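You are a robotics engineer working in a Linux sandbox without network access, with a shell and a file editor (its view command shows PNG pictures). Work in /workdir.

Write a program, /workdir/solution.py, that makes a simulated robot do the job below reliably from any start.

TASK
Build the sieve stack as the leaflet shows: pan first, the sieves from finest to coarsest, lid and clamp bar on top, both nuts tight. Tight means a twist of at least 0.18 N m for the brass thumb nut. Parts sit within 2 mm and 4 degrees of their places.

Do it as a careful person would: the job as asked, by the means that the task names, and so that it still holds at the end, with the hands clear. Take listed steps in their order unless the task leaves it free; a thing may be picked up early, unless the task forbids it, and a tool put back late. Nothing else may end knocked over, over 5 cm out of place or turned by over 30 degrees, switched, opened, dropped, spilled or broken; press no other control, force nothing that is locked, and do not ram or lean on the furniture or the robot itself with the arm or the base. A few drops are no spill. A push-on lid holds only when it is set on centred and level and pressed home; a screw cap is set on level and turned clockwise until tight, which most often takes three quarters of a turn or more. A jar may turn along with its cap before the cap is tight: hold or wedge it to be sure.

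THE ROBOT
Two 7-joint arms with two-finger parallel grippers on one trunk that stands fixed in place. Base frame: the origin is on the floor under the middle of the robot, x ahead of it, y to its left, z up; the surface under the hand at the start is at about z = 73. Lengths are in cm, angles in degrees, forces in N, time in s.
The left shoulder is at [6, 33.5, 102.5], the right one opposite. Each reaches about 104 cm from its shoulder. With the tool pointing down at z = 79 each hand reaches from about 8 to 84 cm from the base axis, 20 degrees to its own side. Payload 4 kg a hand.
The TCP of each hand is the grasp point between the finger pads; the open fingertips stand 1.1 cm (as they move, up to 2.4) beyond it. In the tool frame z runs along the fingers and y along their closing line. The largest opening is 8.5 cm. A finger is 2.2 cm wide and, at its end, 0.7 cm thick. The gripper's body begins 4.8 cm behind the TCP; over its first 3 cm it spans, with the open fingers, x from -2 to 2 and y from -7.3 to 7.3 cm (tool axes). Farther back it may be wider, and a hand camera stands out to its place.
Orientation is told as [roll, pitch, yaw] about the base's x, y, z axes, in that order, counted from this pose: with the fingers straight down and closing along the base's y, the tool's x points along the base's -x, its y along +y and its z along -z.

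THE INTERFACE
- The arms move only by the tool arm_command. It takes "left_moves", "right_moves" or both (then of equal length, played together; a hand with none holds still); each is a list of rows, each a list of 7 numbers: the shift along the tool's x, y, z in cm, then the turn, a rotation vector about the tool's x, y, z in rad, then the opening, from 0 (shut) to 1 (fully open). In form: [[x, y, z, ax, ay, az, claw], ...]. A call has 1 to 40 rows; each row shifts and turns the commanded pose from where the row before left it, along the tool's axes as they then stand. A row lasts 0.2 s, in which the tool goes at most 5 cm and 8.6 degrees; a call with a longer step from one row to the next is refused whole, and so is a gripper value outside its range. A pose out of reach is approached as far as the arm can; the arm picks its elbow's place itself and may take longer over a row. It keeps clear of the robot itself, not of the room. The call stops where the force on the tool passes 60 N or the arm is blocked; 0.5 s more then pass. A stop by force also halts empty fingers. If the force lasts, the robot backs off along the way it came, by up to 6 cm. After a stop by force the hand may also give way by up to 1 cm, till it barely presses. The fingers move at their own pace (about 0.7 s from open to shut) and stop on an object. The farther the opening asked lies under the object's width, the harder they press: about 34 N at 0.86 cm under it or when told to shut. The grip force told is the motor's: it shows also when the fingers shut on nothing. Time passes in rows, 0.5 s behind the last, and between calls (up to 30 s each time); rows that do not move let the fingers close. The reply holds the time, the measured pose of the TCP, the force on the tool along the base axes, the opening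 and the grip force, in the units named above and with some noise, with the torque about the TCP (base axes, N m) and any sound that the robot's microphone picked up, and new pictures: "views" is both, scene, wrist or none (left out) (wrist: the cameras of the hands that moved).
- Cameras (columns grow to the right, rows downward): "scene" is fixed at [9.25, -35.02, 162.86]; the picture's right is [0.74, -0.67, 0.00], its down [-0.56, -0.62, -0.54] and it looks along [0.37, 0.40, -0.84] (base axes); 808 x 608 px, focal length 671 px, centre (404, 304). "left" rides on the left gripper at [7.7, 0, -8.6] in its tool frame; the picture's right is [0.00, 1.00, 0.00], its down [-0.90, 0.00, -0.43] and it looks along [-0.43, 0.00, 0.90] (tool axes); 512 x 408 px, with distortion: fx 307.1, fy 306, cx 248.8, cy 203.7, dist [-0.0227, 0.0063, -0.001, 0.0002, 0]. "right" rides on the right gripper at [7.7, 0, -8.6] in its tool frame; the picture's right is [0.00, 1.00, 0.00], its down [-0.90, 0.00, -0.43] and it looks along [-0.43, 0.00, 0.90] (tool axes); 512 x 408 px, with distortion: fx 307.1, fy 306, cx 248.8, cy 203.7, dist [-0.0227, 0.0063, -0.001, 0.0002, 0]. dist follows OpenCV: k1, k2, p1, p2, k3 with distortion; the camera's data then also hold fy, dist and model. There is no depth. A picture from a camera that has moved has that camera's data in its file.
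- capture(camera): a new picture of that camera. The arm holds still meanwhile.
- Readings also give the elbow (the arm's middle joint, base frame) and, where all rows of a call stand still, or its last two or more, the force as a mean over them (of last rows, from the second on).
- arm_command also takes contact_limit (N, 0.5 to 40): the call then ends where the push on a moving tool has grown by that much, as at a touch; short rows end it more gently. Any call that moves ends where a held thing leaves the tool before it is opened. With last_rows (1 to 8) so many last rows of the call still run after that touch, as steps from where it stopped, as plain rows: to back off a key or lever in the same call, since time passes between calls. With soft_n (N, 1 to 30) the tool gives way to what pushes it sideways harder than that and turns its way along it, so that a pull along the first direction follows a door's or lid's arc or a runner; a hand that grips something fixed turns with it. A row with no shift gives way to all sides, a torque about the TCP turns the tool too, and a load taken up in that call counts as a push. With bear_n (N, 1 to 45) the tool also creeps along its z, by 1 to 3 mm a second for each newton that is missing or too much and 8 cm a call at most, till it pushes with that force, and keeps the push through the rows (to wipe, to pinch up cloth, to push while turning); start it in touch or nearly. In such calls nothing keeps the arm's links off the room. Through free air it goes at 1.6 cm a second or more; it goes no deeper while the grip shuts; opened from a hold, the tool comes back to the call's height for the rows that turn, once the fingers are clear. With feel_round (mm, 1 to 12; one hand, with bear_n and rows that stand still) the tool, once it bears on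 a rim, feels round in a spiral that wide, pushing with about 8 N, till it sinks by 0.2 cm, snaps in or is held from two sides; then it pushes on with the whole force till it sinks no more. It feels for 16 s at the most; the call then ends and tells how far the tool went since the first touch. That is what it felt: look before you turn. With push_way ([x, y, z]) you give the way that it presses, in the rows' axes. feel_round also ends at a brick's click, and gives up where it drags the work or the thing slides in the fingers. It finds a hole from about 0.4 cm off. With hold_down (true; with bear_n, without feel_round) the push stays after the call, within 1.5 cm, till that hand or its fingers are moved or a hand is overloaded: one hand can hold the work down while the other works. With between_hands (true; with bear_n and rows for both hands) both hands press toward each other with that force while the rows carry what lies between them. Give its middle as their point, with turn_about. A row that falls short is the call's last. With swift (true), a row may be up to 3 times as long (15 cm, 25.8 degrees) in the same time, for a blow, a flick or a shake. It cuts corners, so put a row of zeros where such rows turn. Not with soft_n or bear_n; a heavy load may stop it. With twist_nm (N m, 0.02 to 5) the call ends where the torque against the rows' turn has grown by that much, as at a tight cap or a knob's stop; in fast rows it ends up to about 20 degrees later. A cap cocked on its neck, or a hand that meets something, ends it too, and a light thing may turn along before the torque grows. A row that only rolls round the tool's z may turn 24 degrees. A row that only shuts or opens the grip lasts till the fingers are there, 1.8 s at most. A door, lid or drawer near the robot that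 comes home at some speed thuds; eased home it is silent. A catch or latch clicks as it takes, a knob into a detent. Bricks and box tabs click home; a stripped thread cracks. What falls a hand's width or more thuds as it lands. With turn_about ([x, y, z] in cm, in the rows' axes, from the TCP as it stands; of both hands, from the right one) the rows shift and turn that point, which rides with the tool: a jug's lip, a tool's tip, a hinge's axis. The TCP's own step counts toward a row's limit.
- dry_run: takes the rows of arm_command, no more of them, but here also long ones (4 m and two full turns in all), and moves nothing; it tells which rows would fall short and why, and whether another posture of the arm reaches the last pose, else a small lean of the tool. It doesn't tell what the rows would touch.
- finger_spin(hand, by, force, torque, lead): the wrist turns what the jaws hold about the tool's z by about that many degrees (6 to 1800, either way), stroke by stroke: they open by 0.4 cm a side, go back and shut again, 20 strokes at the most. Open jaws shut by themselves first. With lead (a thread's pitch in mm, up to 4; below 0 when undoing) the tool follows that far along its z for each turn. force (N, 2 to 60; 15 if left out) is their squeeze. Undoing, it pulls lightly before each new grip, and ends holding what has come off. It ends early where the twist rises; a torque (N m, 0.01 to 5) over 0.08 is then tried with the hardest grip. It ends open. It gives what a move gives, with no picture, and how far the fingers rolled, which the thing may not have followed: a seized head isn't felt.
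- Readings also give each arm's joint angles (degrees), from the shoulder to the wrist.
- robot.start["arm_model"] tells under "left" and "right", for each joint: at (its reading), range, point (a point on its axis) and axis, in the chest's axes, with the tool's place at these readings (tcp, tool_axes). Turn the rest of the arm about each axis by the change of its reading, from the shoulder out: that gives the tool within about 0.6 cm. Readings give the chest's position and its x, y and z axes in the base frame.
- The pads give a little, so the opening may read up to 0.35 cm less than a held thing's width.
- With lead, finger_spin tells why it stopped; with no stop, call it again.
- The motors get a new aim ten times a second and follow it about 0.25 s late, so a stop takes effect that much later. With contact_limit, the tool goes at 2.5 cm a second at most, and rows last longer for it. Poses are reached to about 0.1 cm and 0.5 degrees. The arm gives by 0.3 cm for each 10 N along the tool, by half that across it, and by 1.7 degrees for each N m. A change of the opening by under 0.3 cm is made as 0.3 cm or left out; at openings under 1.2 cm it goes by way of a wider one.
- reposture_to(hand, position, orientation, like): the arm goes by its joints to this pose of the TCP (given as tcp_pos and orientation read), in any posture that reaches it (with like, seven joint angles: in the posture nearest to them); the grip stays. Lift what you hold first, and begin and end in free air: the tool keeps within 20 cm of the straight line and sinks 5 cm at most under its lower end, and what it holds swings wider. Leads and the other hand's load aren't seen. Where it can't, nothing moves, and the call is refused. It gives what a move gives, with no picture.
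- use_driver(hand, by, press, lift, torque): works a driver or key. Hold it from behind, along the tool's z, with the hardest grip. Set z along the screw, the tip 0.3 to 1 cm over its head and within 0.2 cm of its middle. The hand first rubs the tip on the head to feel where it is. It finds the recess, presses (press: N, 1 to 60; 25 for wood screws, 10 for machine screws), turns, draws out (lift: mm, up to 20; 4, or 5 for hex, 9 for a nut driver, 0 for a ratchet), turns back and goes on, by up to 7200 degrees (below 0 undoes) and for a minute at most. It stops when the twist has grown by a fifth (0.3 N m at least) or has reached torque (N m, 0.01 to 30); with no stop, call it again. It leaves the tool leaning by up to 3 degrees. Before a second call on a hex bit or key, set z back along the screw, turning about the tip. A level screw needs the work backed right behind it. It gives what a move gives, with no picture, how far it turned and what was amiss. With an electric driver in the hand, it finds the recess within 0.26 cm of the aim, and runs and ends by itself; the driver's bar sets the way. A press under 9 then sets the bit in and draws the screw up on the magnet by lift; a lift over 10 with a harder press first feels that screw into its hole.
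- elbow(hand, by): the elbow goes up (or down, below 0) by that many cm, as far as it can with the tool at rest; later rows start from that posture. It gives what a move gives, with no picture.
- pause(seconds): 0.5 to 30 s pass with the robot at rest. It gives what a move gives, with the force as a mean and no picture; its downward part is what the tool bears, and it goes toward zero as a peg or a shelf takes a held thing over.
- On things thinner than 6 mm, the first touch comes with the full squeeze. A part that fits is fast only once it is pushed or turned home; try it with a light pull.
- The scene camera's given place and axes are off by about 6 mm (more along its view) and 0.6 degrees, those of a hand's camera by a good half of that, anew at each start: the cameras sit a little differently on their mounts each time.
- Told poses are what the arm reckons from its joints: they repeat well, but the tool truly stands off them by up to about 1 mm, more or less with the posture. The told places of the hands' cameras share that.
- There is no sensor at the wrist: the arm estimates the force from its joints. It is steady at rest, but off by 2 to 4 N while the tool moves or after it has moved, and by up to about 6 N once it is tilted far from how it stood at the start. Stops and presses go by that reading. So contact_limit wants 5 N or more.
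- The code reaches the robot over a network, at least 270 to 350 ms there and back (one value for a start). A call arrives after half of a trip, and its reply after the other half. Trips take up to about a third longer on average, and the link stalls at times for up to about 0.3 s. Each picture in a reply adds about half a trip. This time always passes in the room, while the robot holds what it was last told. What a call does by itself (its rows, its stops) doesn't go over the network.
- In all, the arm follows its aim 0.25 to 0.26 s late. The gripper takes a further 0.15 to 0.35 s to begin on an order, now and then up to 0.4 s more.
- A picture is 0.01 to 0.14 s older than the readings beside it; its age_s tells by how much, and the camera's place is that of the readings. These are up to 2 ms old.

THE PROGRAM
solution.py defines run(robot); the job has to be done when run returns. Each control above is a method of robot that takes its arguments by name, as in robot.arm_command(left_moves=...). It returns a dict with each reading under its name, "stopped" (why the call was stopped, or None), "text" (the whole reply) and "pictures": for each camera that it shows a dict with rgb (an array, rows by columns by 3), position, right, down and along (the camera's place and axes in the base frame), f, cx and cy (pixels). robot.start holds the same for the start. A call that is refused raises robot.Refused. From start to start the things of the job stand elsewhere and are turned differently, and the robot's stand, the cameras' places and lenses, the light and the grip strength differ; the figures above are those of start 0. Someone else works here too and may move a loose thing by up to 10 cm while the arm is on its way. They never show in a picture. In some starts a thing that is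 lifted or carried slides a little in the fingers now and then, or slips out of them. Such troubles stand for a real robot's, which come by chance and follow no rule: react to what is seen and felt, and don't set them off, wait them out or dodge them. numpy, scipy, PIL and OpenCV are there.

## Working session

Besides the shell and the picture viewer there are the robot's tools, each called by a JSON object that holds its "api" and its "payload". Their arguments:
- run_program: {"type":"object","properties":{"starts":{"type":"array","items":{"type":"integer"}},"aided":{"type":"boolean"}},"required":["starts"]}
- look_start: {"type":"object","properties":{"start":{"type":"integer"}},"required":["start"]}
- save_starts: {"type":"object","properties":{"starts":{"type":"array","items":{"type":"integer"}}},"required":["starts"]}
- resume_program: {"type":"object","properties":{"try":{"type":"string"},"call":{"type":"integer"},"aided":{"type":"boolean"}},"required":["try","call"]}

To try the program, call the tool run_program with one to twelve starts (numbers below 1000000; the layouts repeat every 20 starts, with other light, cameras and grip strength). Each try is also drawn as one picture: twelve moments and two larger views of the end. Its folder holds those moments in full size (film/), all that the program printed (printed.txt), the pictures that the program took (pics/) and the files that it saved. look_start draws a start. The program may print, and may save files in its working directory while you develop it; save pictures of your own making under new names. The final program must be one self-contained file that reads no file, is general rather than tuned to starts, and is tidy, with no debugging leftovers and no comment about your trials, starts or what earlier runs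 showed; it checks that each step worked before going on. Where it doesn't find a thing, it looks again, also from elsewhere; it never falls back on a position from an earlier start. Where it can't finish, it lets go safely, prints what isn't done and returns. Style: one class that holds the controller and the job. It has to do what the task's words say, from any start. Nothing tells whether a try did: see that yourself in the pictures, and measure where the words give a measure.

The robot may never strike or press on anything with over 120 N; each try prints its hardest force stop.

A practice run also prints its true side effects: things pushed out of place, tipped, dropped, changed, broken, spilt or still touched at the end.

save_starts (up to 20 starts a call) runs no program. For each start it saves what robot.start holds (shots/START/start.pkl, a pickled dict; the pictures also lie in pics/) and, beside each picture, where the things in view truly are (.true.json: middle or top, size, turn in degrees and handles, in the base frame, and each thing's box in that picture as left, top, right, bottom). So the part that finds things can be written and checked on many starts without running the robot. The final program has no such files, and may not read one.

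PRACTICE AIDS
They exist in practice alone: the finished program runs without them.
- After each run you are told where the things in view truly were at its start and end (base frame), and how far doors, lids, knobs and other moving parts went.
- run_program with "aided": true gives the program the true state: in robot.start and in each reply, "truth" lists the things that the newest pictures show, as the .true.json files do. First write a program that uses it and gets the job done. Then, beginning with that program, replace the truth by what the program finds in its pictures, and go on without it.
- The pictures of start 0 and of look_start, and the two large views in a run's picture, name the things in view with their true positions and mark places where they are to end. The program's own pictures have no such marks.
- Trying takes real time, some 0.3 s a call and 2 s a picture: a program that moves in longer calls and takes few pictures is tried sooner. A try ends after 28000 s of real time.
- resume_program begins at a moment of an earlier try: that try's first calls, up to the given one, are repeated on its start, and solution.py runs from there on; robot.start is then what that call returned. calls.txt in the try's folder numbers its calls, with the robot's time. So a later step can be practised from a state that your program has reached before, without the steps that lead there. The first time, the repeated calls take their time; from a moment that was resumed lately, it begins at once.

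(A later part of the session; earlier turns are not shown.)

View /workdir/view/leaf.png

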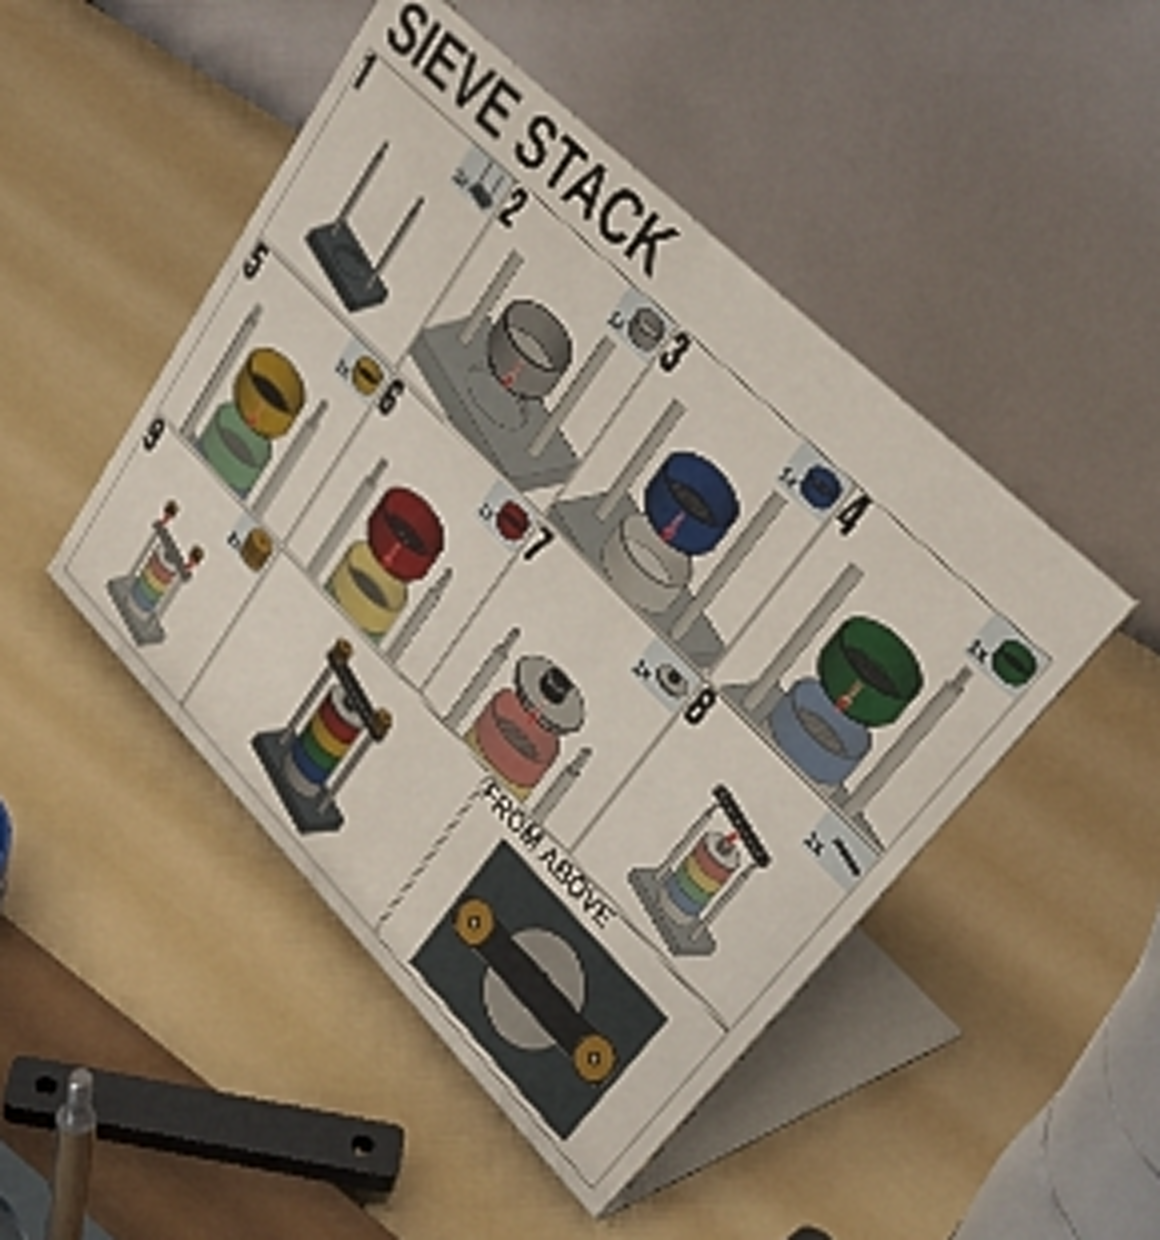

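View /workdir/view/m4.png

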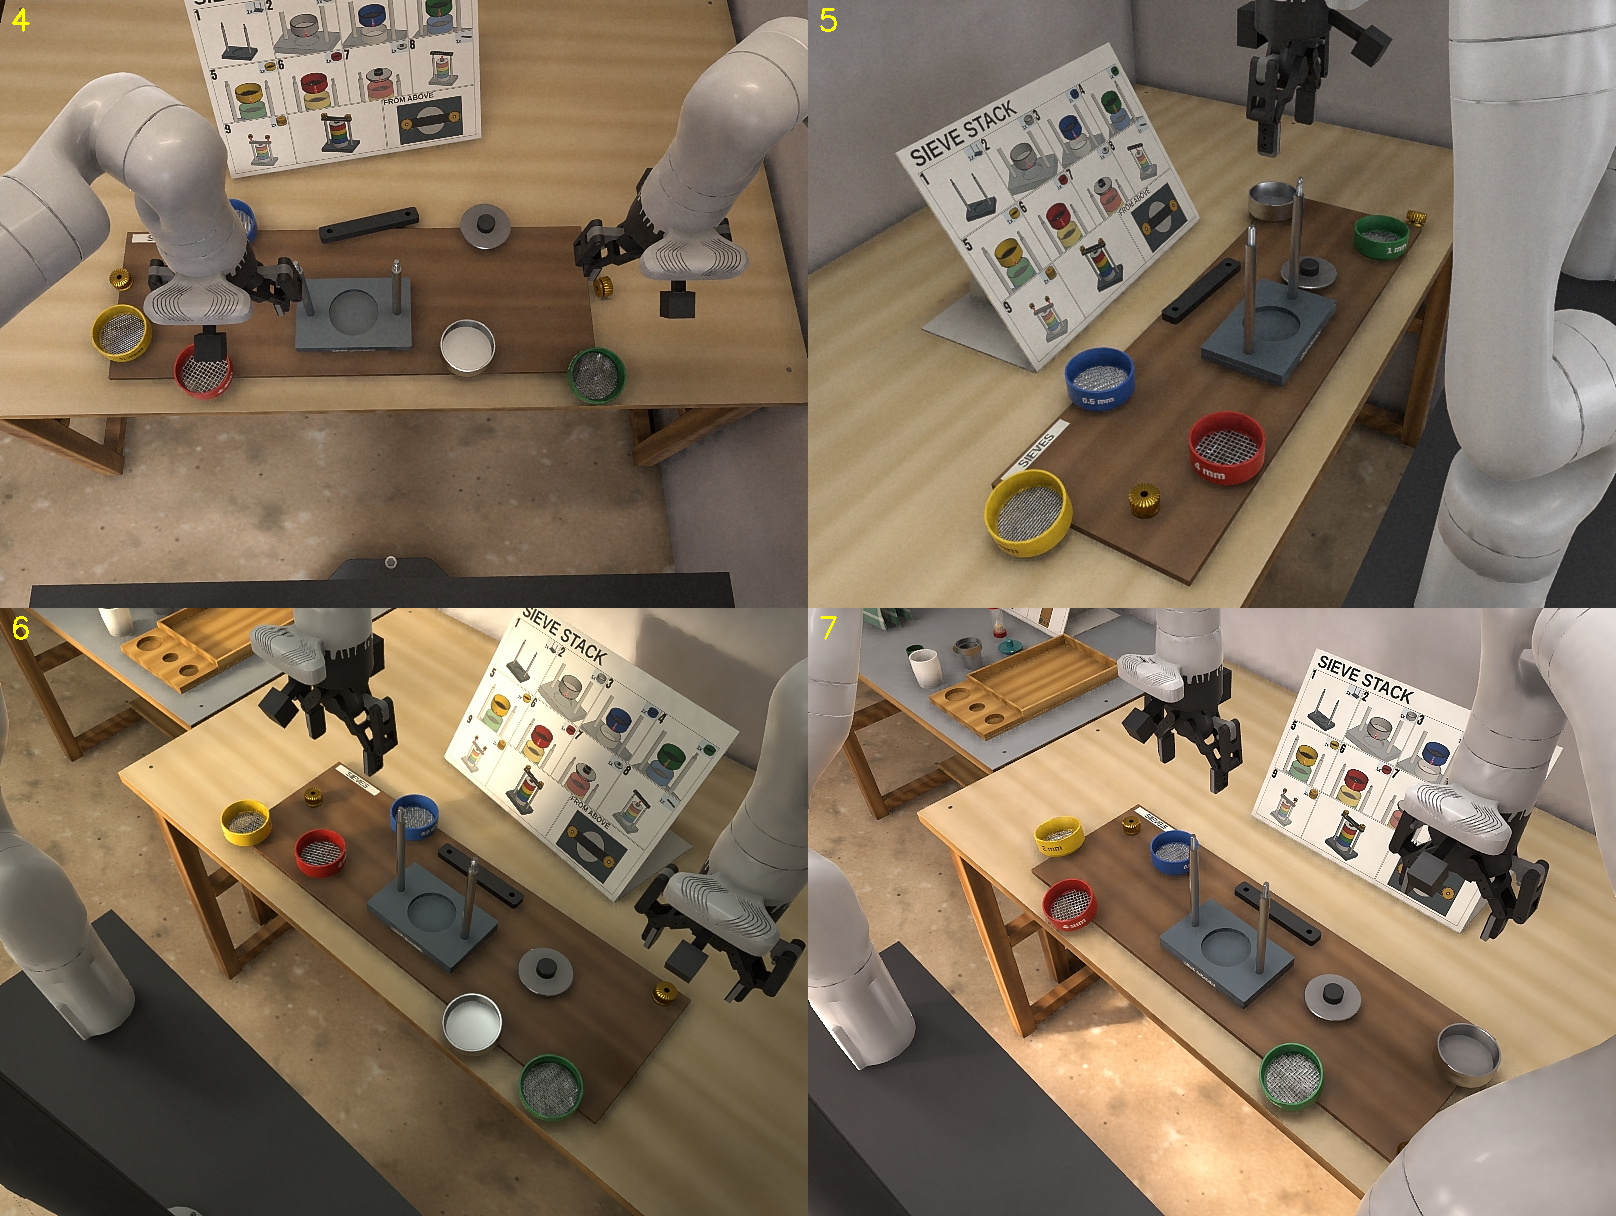

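View /workdir/view/m8.png

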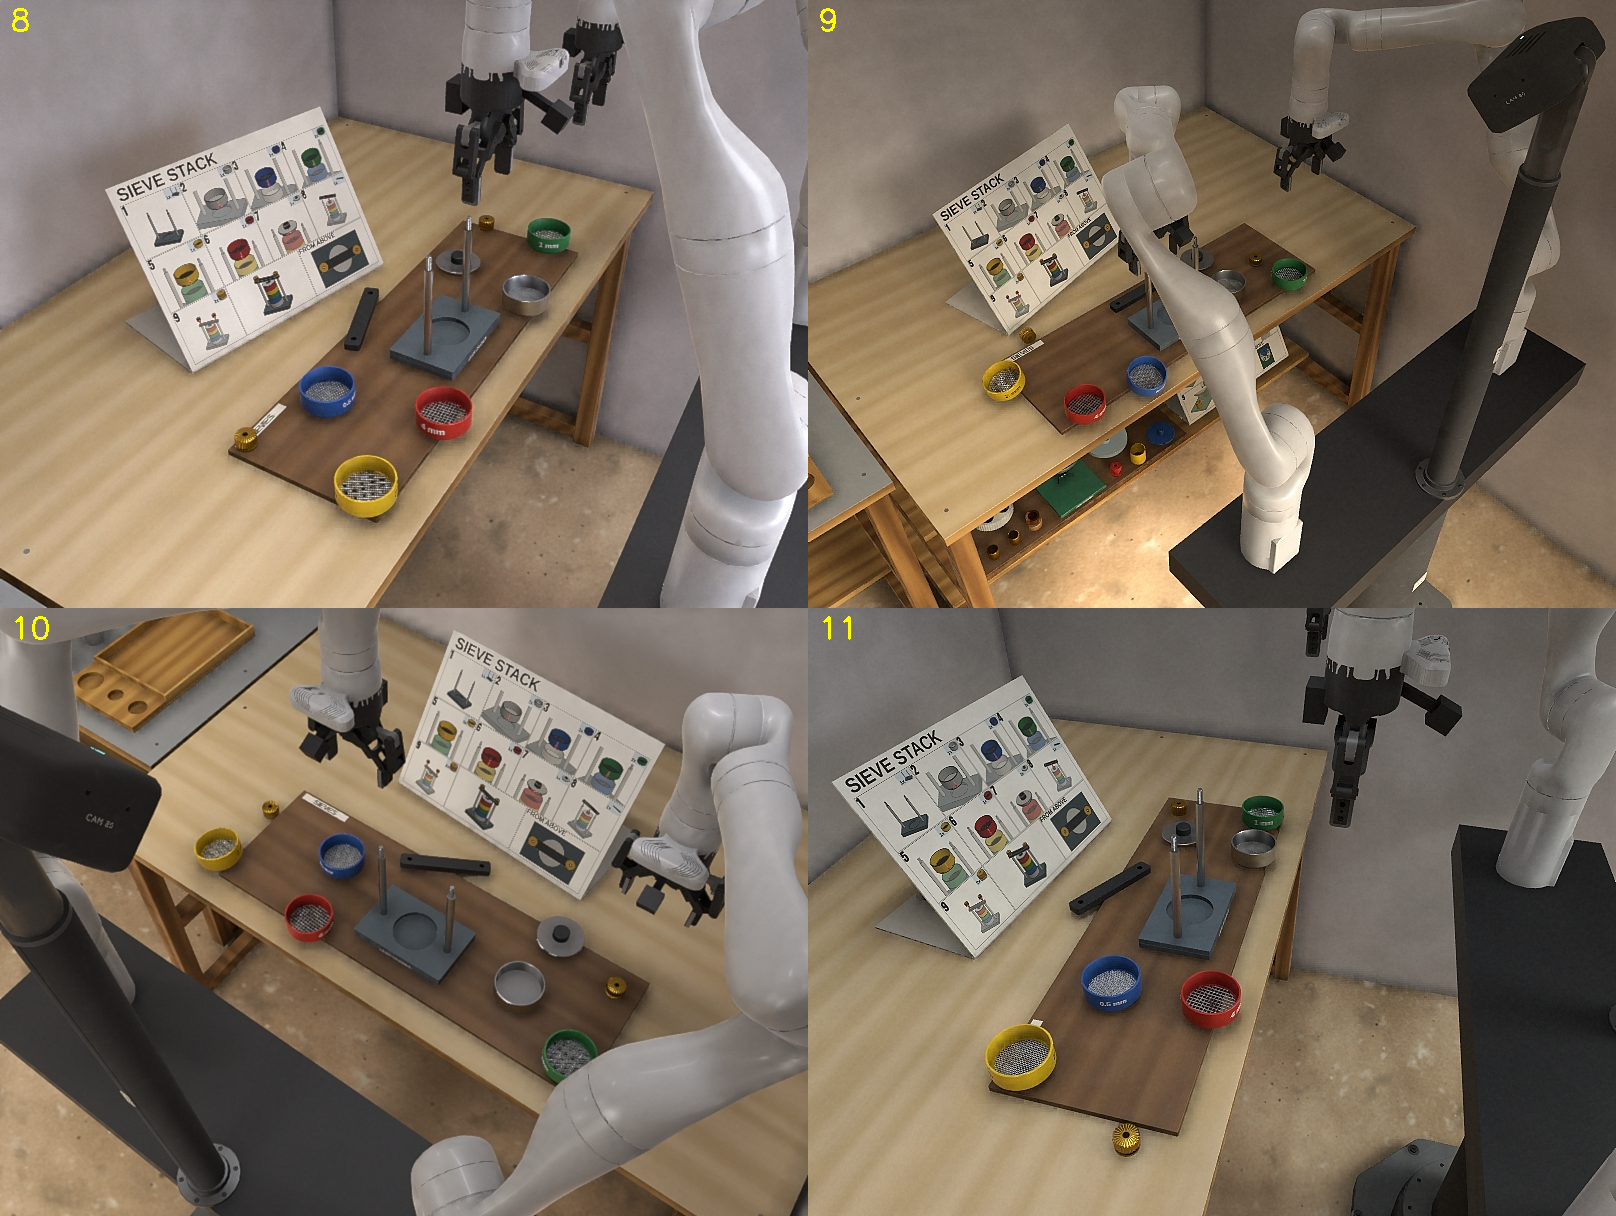

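```bash
cd /workdir && python3 -c "
import cv2, numpy as np
ims=[cv2.resize(cv2.imread(f'shots/{i}/pics/000_scene.png'),None,fx=.62,fy=.62,interpolation=cv2.INTER_AREA) for i in [1,2,3,12,13,14,15,16,17,18,19,19]]
cv2.imwrite('view/a.png',np.vstack([np.hstack(ims[k:k+3]) for k in range(0,12,3)]))
ims=[cv2.imread(f'shots/{i}/pics/000_{c}.png') for i in [0,4,7,9,14,16] for c in ['right','left']]
cv2.imwrite('view/b.png',np.vstack([np.hstack(ims[k:k+4]) for k in range(0,12,4)]))
"
```

```text
(no output)
```

View /workdir/view/a.png

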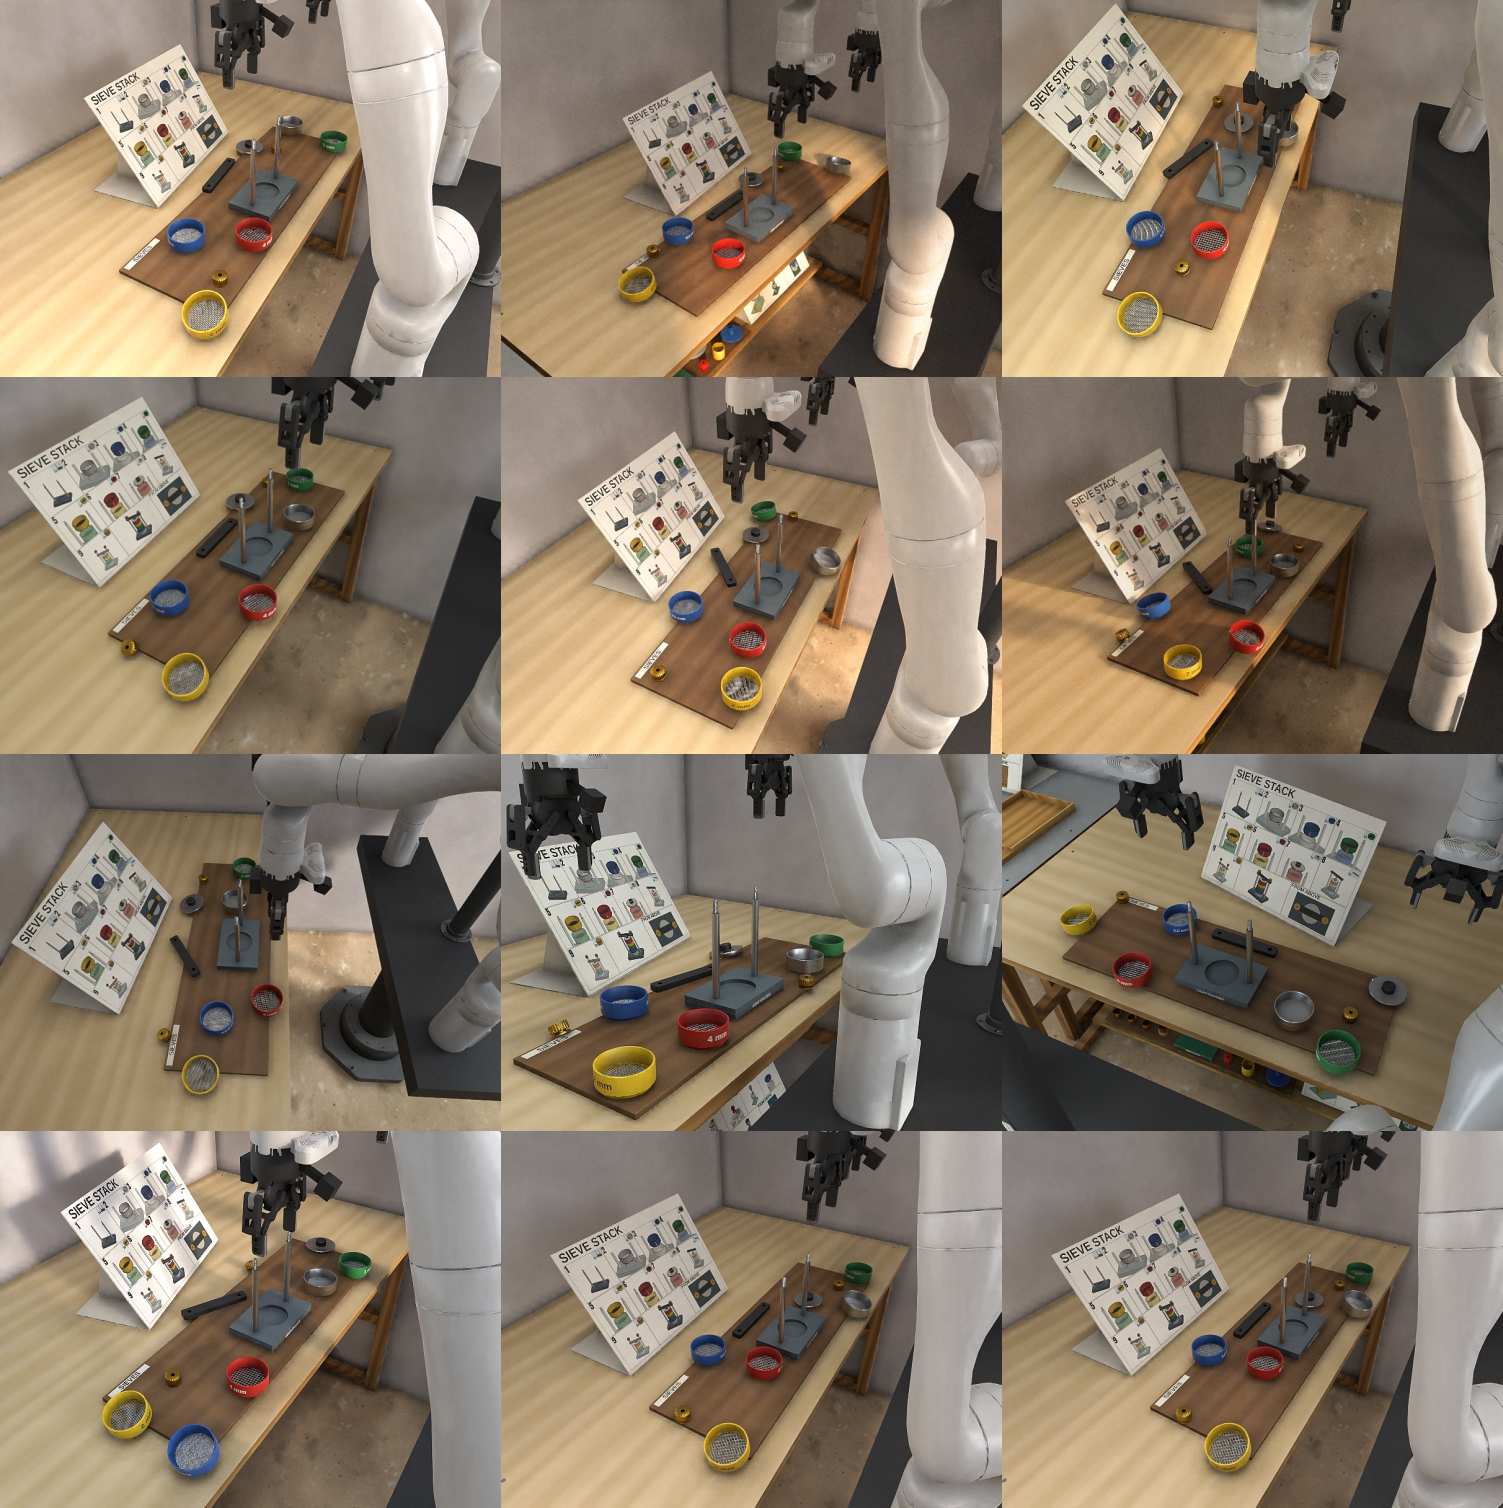

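View /workdir/view/b.png

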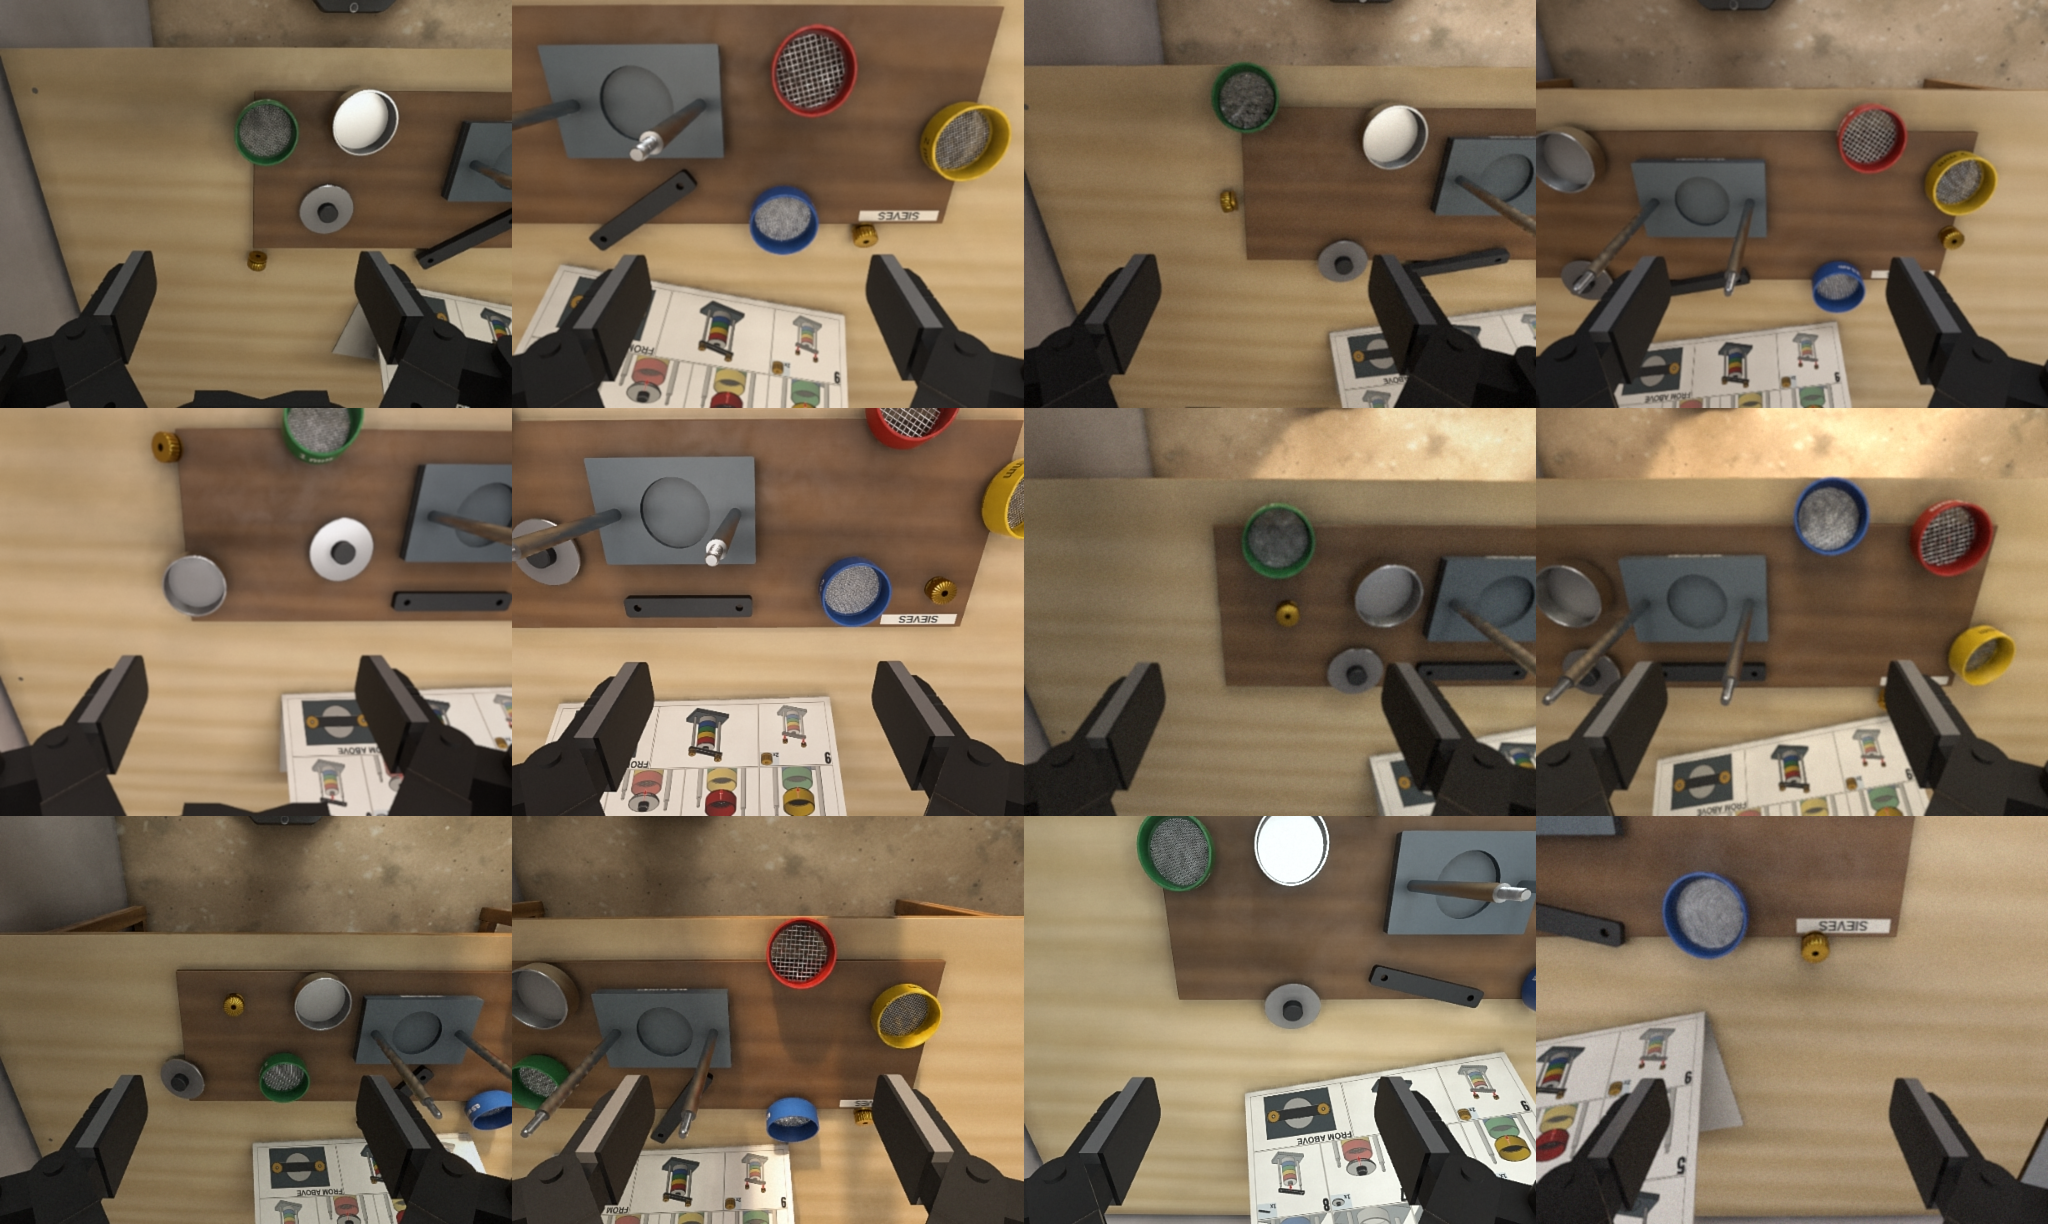

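```bash
mkdir -p /workdir/dev && cd /workdir && cat > dev/base.py <<'EOF'
import math, pickle, time
import numpy as np, cv2
from scipy.spatial.transform import Rotation as Rot
R0=np.diag([-1.,1,-1])
def rpy(r,p,y): return Rot.from_euler('xyz',[r,p,y],degrees=True).as_matrix()@R0
class Dev:
    def __init__(s,robot):
        s.r=robot; s.last=robot.start; s.claw={h:min(1,robot.start[h+'_width']/8.5) for h in('left','right')}; s.log=[]
    def pose(s,h): return np.array(s.last[h+'_tcp_pos']), rpy(*s.last[h+'_orientation'])
    def upd(s,res,tag=None):
        new=dict(s.last); new.update(res); s.last=new
        if res.get('pictures') : 
            s.log.append((tag,{k:v for k,v in res.items()})); pickle.dump(s.log,open('log.pkl','wb'))
        return res
    def rows(s,h,p,R,claw=None,step=4.,ang=8.,p0=None,Ra=None,n=None):
        if p0 is None: p0,Ra=s.pose(h)
        if claw is None: claw=s.claw[h]
        rv=Rot.from_matrix(Ra.T@R).as_rotvec()
        n=n or max(1,math.ceil(np.linalg.norm(p-p0)/step),math.ceil(np.degrees(np.linalg.norm(rv))/ang))
        out=[];Rc=Ra
        for i in range(n):
            out.append([*map(float,Rc.T@(p-p0)/n),*map(float,rv/n),float(claw)]); Rc=Rc@Rot.from_rotvec(rv/n).as_matrix()
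        s.claw[h]=claw
        return out
    def go(s,h,p,R=None,claw=None,step=4.,ang=8.,tag=None,**kw):
        p=np.array(p,float)
        if R is None: R=s.pose(h)[1]
        rows=s.rows(h,p,R,claw,step,ang)
        while rows:
            k=dict(kw)
            if len(rows)>40: k.pop('views',None)
            res=s.upd(s.r.arm_command(**{h+'_moves':rows[:40]},**k),tag); rows=rows[40:]
            if res['stopped']: break
        pp,RR=s.pose(h)
        print(tag or '',h,'t',res['time_s'],'err',np.round(pp-p,2),np.round(np.degrees(Rot.from_matrix(RR@R.T).as_rotvec()),1),'F',res[h+'_force'],'w',res[h+'_width'],res[h+'_grip_force'],'q',res[h+'_joint angles'],res['stopped'])
        return res
    def cap(s,c,tag=None): return s.upd(s.r.capture(camera=c),tag)
    def truth(s,name): return [t for t in s.r.start['truth'] if t['name']==name]
    def look(s,h,target,dist,R,tag=None,off=(0,0)):
        al=np.array([-.4306,0,.9026]); dn=np.array([-.9026,0,-.4306])
        p=np.array(target)-R@(np.array([7.7,0,-8.6])+dist*al+off[0]*dn)
        s.go(h,p,R,tag=tag); return s.cap(h,tag)
EOF
cat > dev/e1.py <<'EOF'
def run(robot):
    d=Dev(robot)
    print(robot.start['truth'])
    T={t['name']:np.array(t['centre']) for t in robot.start['truth']}
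    nuts=sorted([np.array(t['centre']) for t in d.truth('brass thumb nut')],key=lambda c:c[1])
    # right hand: nut, pan, lid
    h='right'
    d.go(h,d.pose(h)[0]+[0,0,0])
    r=d.cap(h); print(r['text']); print(r.keys())
    for name,c in [('nut',nuts[0]),('pan',T['bottom pan']),('lid',T['sieve lid'])]:
        for R,dist in [(rpy(0,0,0),17),(rpy(0,25,0),19),(rpy(0,-25,0),19)]:
            d.look(h,c,dist,R,name,off=(-2,0))
    d.go(h,[45,-35,100],rpy(0,0,0))
    h='left'
    B=T['grader base']
    d.go(h,[45,20,104],rpy(0,0,0))
    d.look(h,[B[0],B[1],76],36,rpy(0,20,0),'base',off=(-2,0))
    d.look(h,[B[0],B[1]+6.5,93],14,rpy(0,0,0),'post',off=(-2,0))
    d.look(h,[B[0],B[1]+6.5,93],17,rpy(0,-35,0),'post',off=(-2,0))
    d.look(h,[B[0],B[1],84],28,rpy(0,-35,0),'post',off=(-2,0))
    d.go(h,[45,30,100],rpy(0,0,0))
    for name,c in [('nut',nuts[1]),('red',T['coarse sieve'])]:
        for R,dist in [(rpy(0,0,0),17),(rpy(0,25,0),19),(rpy(0,-35,0),20)]:
            d.look(h,c,dist,R,name,off=(-2,0))
EOF
cat dev/base.py dev/e1.py > solution.py
```

```text
(no output)
```

{"api": "run_program", "payload": {"starts": [8], "aided": true}}

```text
start 8: the program ran to its end; ended at 64 s after 43 calls; force stops 0; side effects: none; picture: runs/002_start8/film.png
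truly, at the start (base frame, cm): bottom pan middle [46.6, -11.7, 75.7], turned 63.0 degrees; finest sieve middle [62.0, 25.0, 75.7], turned -86.0 degrees; fine sieve middle [50.6, -31.8, 75.7], turned 22.0 degrees; medium sieve middle [47.6, 37.5, 75.7], turned -58.0 degrees; coarse sieve middle [45.3, 20.6, 75.7], turned 4.0 degrees; sieve lid middle [61.9, -16.8, 75.2], turned -73.0 degrees; clamp bar middle [68.1, 5.9, 74.6], turned -70.0 degrees; brass thumb nut middle [66.8, 37.9, 75.0], turned -31.0 degrees; brass thumb nut middle [63.3, -31.6, 75.0], turned 90.0 degrees; grader base middle [53.5, 4.0, 83.9], turned -90.0 degrees; sieves board middle [56.5, 4.0, 73.5], turned -90.0 degrees
truly, at the end (base frame, cm): bottom pan middle [46.6, -11.7, 75.7], turned 63.0 degrees; finest sieve middle [62.0, 25.0, 75.7], turned -86.0 degrees; fine sieve middle [50.6, -31.8, 75.7], turned 22.0 degrees; medium sieve middle [47.6, 37.5, 75.7], turned -58.0 degrees; coarse sieve middle [45.3, 20.6, 75.7], turned 4.0 degrees; sieve lid middle [61.9, -16.8, 75.2], turned -73.0 degrees; clamp bar middle [68.1, 5.9, 74.6], turned -70.0 degrees; brass thumb nut middle [66.8, 37.9, 75.0], turned -31.0 degrees; brass thumb nut middle [63.3, -31.6, 75.0], turned 90.0 degrees; grader base middle [53.5, 4.0, 83.9], turned -90.0 degrees; sieves board middle [56.5, 4.0, 73.5], turned -90.0 degrees
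.8 err [ 0.08 -0.07  0.07] [ 0.1 -0.1 -0. ] F [0.4, -0.4, 2.4] w 8.51 0.1 q [-2.5, 69.7, -62.8, 60.5, 39.5, 94.7, 131.4] None
pan right t 18.6 err [-0.01 -0.02 -0.02] [ 0.1 -0.   0. ] F [-1.1, -1.3, 0.3] w 8.51 0.1 q [7.6, 33.5, -45.1, 125.8, 81.3, 40.3, 65.5] None
lid right t 21.4 err [-0.02  0.12 -0.13] [0.1 0.3 0.4] F [-0.6, -0.5, 2.3] w 8.51 0.0 q [-8.4, 65.6, -61.3, 65.9, 54.9, 76.8, 133.5] None
lid right t 23.9 err [-0.54 -0.05  0.02] [-0.3 -5.4 -0.3] F [-0.4, -1.0, 1.1] w 8.51 0.1 q [11.2, 81.8, -56.8, 5.7, 50.6, 113.9, 162.2] None
lid right t 27.3 err [-0.06  0.    0.01] [ 0.2  0.3 -0. ] F [-1.9, -0.6, 0.0] w 8.51 0.0 q [-9.5, 45.5, -49.2, 106.1, 77.8, 42.6, 94.7] None
 right t 29.9 err [-0.04  0.02 -0.1 ] [ 0.1 -0.4  0.2] F [0.4, 1.3, 0.7] w 8.51 0.1 q [-52.8, 34.6, -79.3, 98.2, 35.0, 76.8, 147.1] None
 left t 31.4 err [-0.03  0.07  0.  ] [-0.1  0.   0. ] F [0.4, -0.8, 0.1] w 8.51 0.0 q [-11.8, 19.3, -41.2, 89.4, 12.9, 76.1, 149.1] None
base left t 35.3 err [0.03 0.1  0.14] [-0.9 -1.2  0.6] F [-1.4, 0.8, 0.9] w 8.51 0.0 q [24.8, 58.3, -1.2, 20.5, -9.0, 117.5, 150.9] None
post left t 37.5 err [-0.01 -0.04 -0.03] [ 1.2  1.2 -0.8] F [-0.1, -1.0, -0.5] w 8.51 0.0 q [24.6, 37.9, 1.1, 64.7, 0.0, 78.9, 157.1] None
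post left t 40.0 err [-0.01 -0.1   0.01] [-0.1 -0.1  0.2] F [0.6, -1.1, -1.1] w 8.51 0.1 q [57.6, 12.9, 21.8, 112.0, 31.7, 31.1, 118.4] None
post left t 42.1 err [-0.04  0.05 -0.01] [ 0.  -0.1  0.3] F [-0.8, -0.7, 0.7] w 8.51 0.0 q [75.6, 14.7, 20.6, 118.0, 43.3, 35.7, 90.2] None
 left t 45.3 err [ 0.2   0.04 -0.04] [-0.3  0.2 -0.3] F [-1.9, -1.1, -1.1] w 8.51 0.0 q [-4.0, 14.9, -10.1, 98.4, 2.5, 67.2, 173.6] None
nut left t 48.4 err [0.05 0.04 0.15] [ 0.2 -0.  -0.3] F [0.0, 0.2, 0.3] w 8.51 0.0 q [-14.3, 57.5, -23.9, 58.4, 21.8, 67.9, 172.7] None
nut left t 50.9 err [-1.42  0.11 -0.13] [  0.2 -11.9  -0.1] F [-0.2, -1.6, -0.4] w 8.51 0.1 q [-9.9, 77.8, -53.4, 18.1, 50.8, 104.2, 175.3] None
nut left t 55.3 err [ 0.   -0.17 -0.06] [-0.1  0.2  0. ] F [-0.4, -0.4, -1.4] w 8.51 0.2 q [-39.3, 45.2, -47.5, 116.9, 110.9, 26.3, 87.5] None
red left t 58.0 err [ 0.05  0.05 -0.1 ] [ 0.3 -0.3  0.2] F [0.0, 2.2, -1.6] w 8.51 0.0 q [-20.0, 49.2, -60.7, 105.1, 51.5, 58.3, 117.0] None
red left t 60.0 err [-0.01  0.02  0.07] [-0.4 -0.1 -0. ] F [-1.4, 0.7, 0.6] w 8.51 0.1 q [-13.3, 65.0, -59.4, 71.3, 37.2, 90.3, 137.3] None
red left t 63.6 err [ 0.5   0.03 -0.07] [ 0.3  3.2 -0.1] F [0.4, -0.7, -0.7] w 8.51 0.0 q [-4.7, 32.4, -52.3, 144.8, 108.0, 46.2, 40.6] None
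```

```bash
cd /workdir; ls runs/002_start8 runs/002_start8/pics | head -80 | tr '\n' ' '; echo; head -c 5000 runs/002_start8/printed.txt | tail -c 3300; head -8 runs/002_start8/calls.txt | cut -c1-200
```

```text
runs/002_start8: calls.txt film film.png log.pkl pics printed.txt solution.py  runs/002_start8/pics: 000_left.json 000_left.png 000_right.json 000_right.png 000_scene.json 000_scene.png 002_right.json 002_right.png 004_right.json 004_right.png 007_right.json 007_right.png 009_right.json 009_right.png 012_right.json 012_right.png 014_right.json 014_right.png 016_right.json 016_right.png 019_right.json 019_right.png 021_right.json 021_right.png 024_right.json 024_right.png 030_left.json 030_left.png 032_left.json 032_left.png 034_left.json 034_left.png 037_left.json 037_left.png 041_left.json 041_left.png 043_left.json 043_left.png 046_left.json 046_left.png 048_left.json 048_left.png 050_left.json 050_left.png 053_left.json 053_left.png 
 'foot_top_z': [73.0, 74.0]}]
 right t 0.9 err [-0.01 -0.02  0.  ] [0. 0. 0.] F [0.0, 0.0, -0.1] w 8.51 0.0 q [-45.2, 39.0, -87.5, 92.9, 39.1, 86.0, 135.3] None
taken
dict_keys(['stopped', 'text', 'taken', 'truth', 'pictures'])
nut right t 4.6 err [0.03 0.   0.09] [ 0.  -0.1  0. ] F [-0.1, -1.1, 0.3] w 8.51 0.0 q [-24.6, 66.6, -65.4, 68.6, 58.7, 77.7, 144.6] None
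nut right t 7.1 err [-0.6  -0.02 -0.06] [ 0.1 -5.  -0.2] F [-0.4, -2.4, 1.3] w 8.51 0.0 q [-2.6, 81.0, -58.9, 10.8, 55.3, 113.2, 172.5] None
nut right t 11.2 err [0.08 0.01 0.01] [-0.1  0.5  0.3] F [0.1, -2.4, 1.9] w 8.51 0.0 q [-34.6, 49.3, -58.4, 108.9, 81.6, 41.4, 110.7] None
pan right t 13.7 err [-0.09  0.02 -0.07] [-0.1 -0.2 -0.1] F [0.9, -1.7, 2.6] w 8.51 0.1 q [-8.2, 54.7, -63.0, 96.2, 54.0, 64.6, 109.0] None
pan right t 15.8 err [ 0.08 -0.07  0.07] [ 0.1 -0.1 -0. ] F [0.4, -0.4, 2.4] w 8.51 0.1 q [-2.5, 69.7, -62.8, 60.5, 39.5, 94.7, 131.4] None
pan right t 18.6 err [-0.01 -0.02 -0.02] [ 0.1 -0.   0. ] F [-1.1, -1.3, 0.3] w 8.51 0.1 q [7.6, 33.5, -45.1, 125.8, 81.3, 40.3, 65.5] None
lid right t 21.4 err [-0.02  0.12 -0.13] [0.1 0.3 0.4] F [-0.6, -0.5, 2.3] w 8.51 0.0 q [-8.4, 65.6, -61.3, 65.9, 54.9, 76.8, 133.5] None
lid right t 23.9 err [-0.54 -0.05  0.02] [-0.3 -5.4 -0.3] F [-0.4, -1.0, 1.1] w 8.51 0.1 q [11.2, 81.8, -56.8, 5.7, 50.6, 113.9, 162.2] None
lid right t 27.3 err [-0.06  0.    0.01] [ 0.2  0.3 -0. ] F [-1.9, -0.6, 0.0] w 8.51 0.0 q [-9.5, 45.5, -49.2, 106.1, 77.8, 42.6, 94.7] None
 right t 29.9 err [-0.04  0.02 -0.1 ] [ 0.1 -0.4  0.2] F [0.4, 1.3, 0.7] w 8.51 0.1 q [-52.8, 34.6, -79.3, 98.2, 35.0, 76.8, 147.1] None
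 left t 31.4 err [-0.03  0.07  0.  ] [-0.1  0.   0. ] F [0.4, -0.8, 0.1] w 8.51 0.0 q [-11.8, 19.3, -41.2, 89.4, 12.9, 76.1, 149.1] None
base left t 35.3 err [0.03 0.1  0.14] [-0.9 -1.2  0.6] F [-1.4, 0.8, 0.9] w 8.51 0.0 q [24.8, 58.3, -1.2, 20.5, -9.0, 117.5, 150.9] None
post left t 37.5 err [-0.01 -0.04 -0.03] [ 1.2  1.2 -0.8] F [-0.1, -1.0, -0.5] w 8.51 0.0 q [24.6, 37.9, 1.1, 64.7, 0.0, 78.9, 157.1] None
post left t 40.0 err [-0.01 -0.1   0.01] [-0.1 -0.1  0.2] F [0.6, -1.1, -1.1] w 8.51 0.1 q [57.6, 12.9, 21.8, 112.0, 31.7, 31.1, 118.4] None
post left t 42.1 err [-0.04  0.05 -0.01] [ 0.  -0.1  0.3] F [-0.8, -0.7, 0.7] w 8.51 0.0 q [75.6, 14.7, 20.6, 118.0, 43.3, 35.7, 90.2] None
 left t 45.3 err [ 0.2   0.04 -0.04] [-0.3  0.2 -0.3] F [-1.9, -1.1, -1.1] w 8.51 0.0 q [-4.0, 14.9, -10.1, 98.4, 2.5, 67.2, 173.6] None
nut left t 48.4 err [0.05 0.04 0.15] [ 0.2 -0.  -0.3] F [0.0, 0.2, 0.3] w 8.51 0.0 q [-14.3, 57.5, -23.9, 58.4, 21.8, 67.9, 172.7] None
nut left t 50.9 err [-1.42  0.11 -0.13] [  0.2 -11.9  -0.1] F [-0.2, -1.6, -0.4] w 8.51 0.1 q [-9.9, 77.8, -53.4, 18.1, 50.8, 104.2, 175.3] None
nut left t 55.3 err [ 0.   -0.17 -0.06] [-0.1  0.2  0. ] F [-0.4, -0.4, -1.4] w 8.51 0.2 q [-39.3, 45.2, -47.5, 116.9, 110.9, 26.3, 87.5] None
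red left t 58.0 err [ 0.05  0.05 -0.1 ] [ 0.3 -0.3  0.2] F [0.0, 2.2, -1.6] w 8.51 0.0 q [-20.0, 49.2, -60.7, 105.1, 51.5, 58.3, 117.0] None
red left t 60.0 err [-0.01  0.02  0.07] [-0.4 -0.1 -0. ] F [-1.4, 0.7, 0.6] w 8.51 0.1 q [-13.3, 65.0, -59.4, 71.3, 37.2, 90.3, 137.3] None
red left t 63.6 err [ 0.5   0.03 -0.07] [ 0.3  3.2 -0.1] F [0.4, -0.7, -0.7] w 8.51 0.0 q [-4.7, 32.4, -52.3, 144.8, 108.0, 46.2, 40.6] None
1 0.9 s arm_command
2 1.3 s capture
3 4.6 s arm_command
4 5.0 s capture
5 7.1 s arm_command
6 7.5 s capture
7 11.2 s arm_command
8 11.6 s capture
```

```bash
cd /workdir && python3 -c "
import cv2, numpy as np
d='runs/002_start8/pics/'
def crop(n,c=(256,165),w=260,h=220,f=2):
    im=cv2.imread(d+n+'.png'); x,y=c
    return cv2.resize(im[max(0,y-h//2):max(0,y-h//2)+h,x-w//2:x+w//2],None,fx=f,fy=f,interpolation=cv2.INTER_CUBIC)
a=[crop(n) for n in ['009_right','016_right','024_right','046_left','034_left','053_left']]
a[0]=crop('009_right',w=104,h=88,f=5); a[3]=crop('046_left',w=104,h=88,f=5); a[4]=crop('034_left',c=(256,185),w=104,h=88,f=5)
cv2.imwrite('view/a.png',np.vstack([np.hstack(a[:3]),np.hstack(a[3:])]))
cv2.imwrite('view/b.png',np.hstack([cv2.imread(d+n+'.png') for n in ['030_left','032_left','037_left']]))
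"
```

```text
(no output)
```

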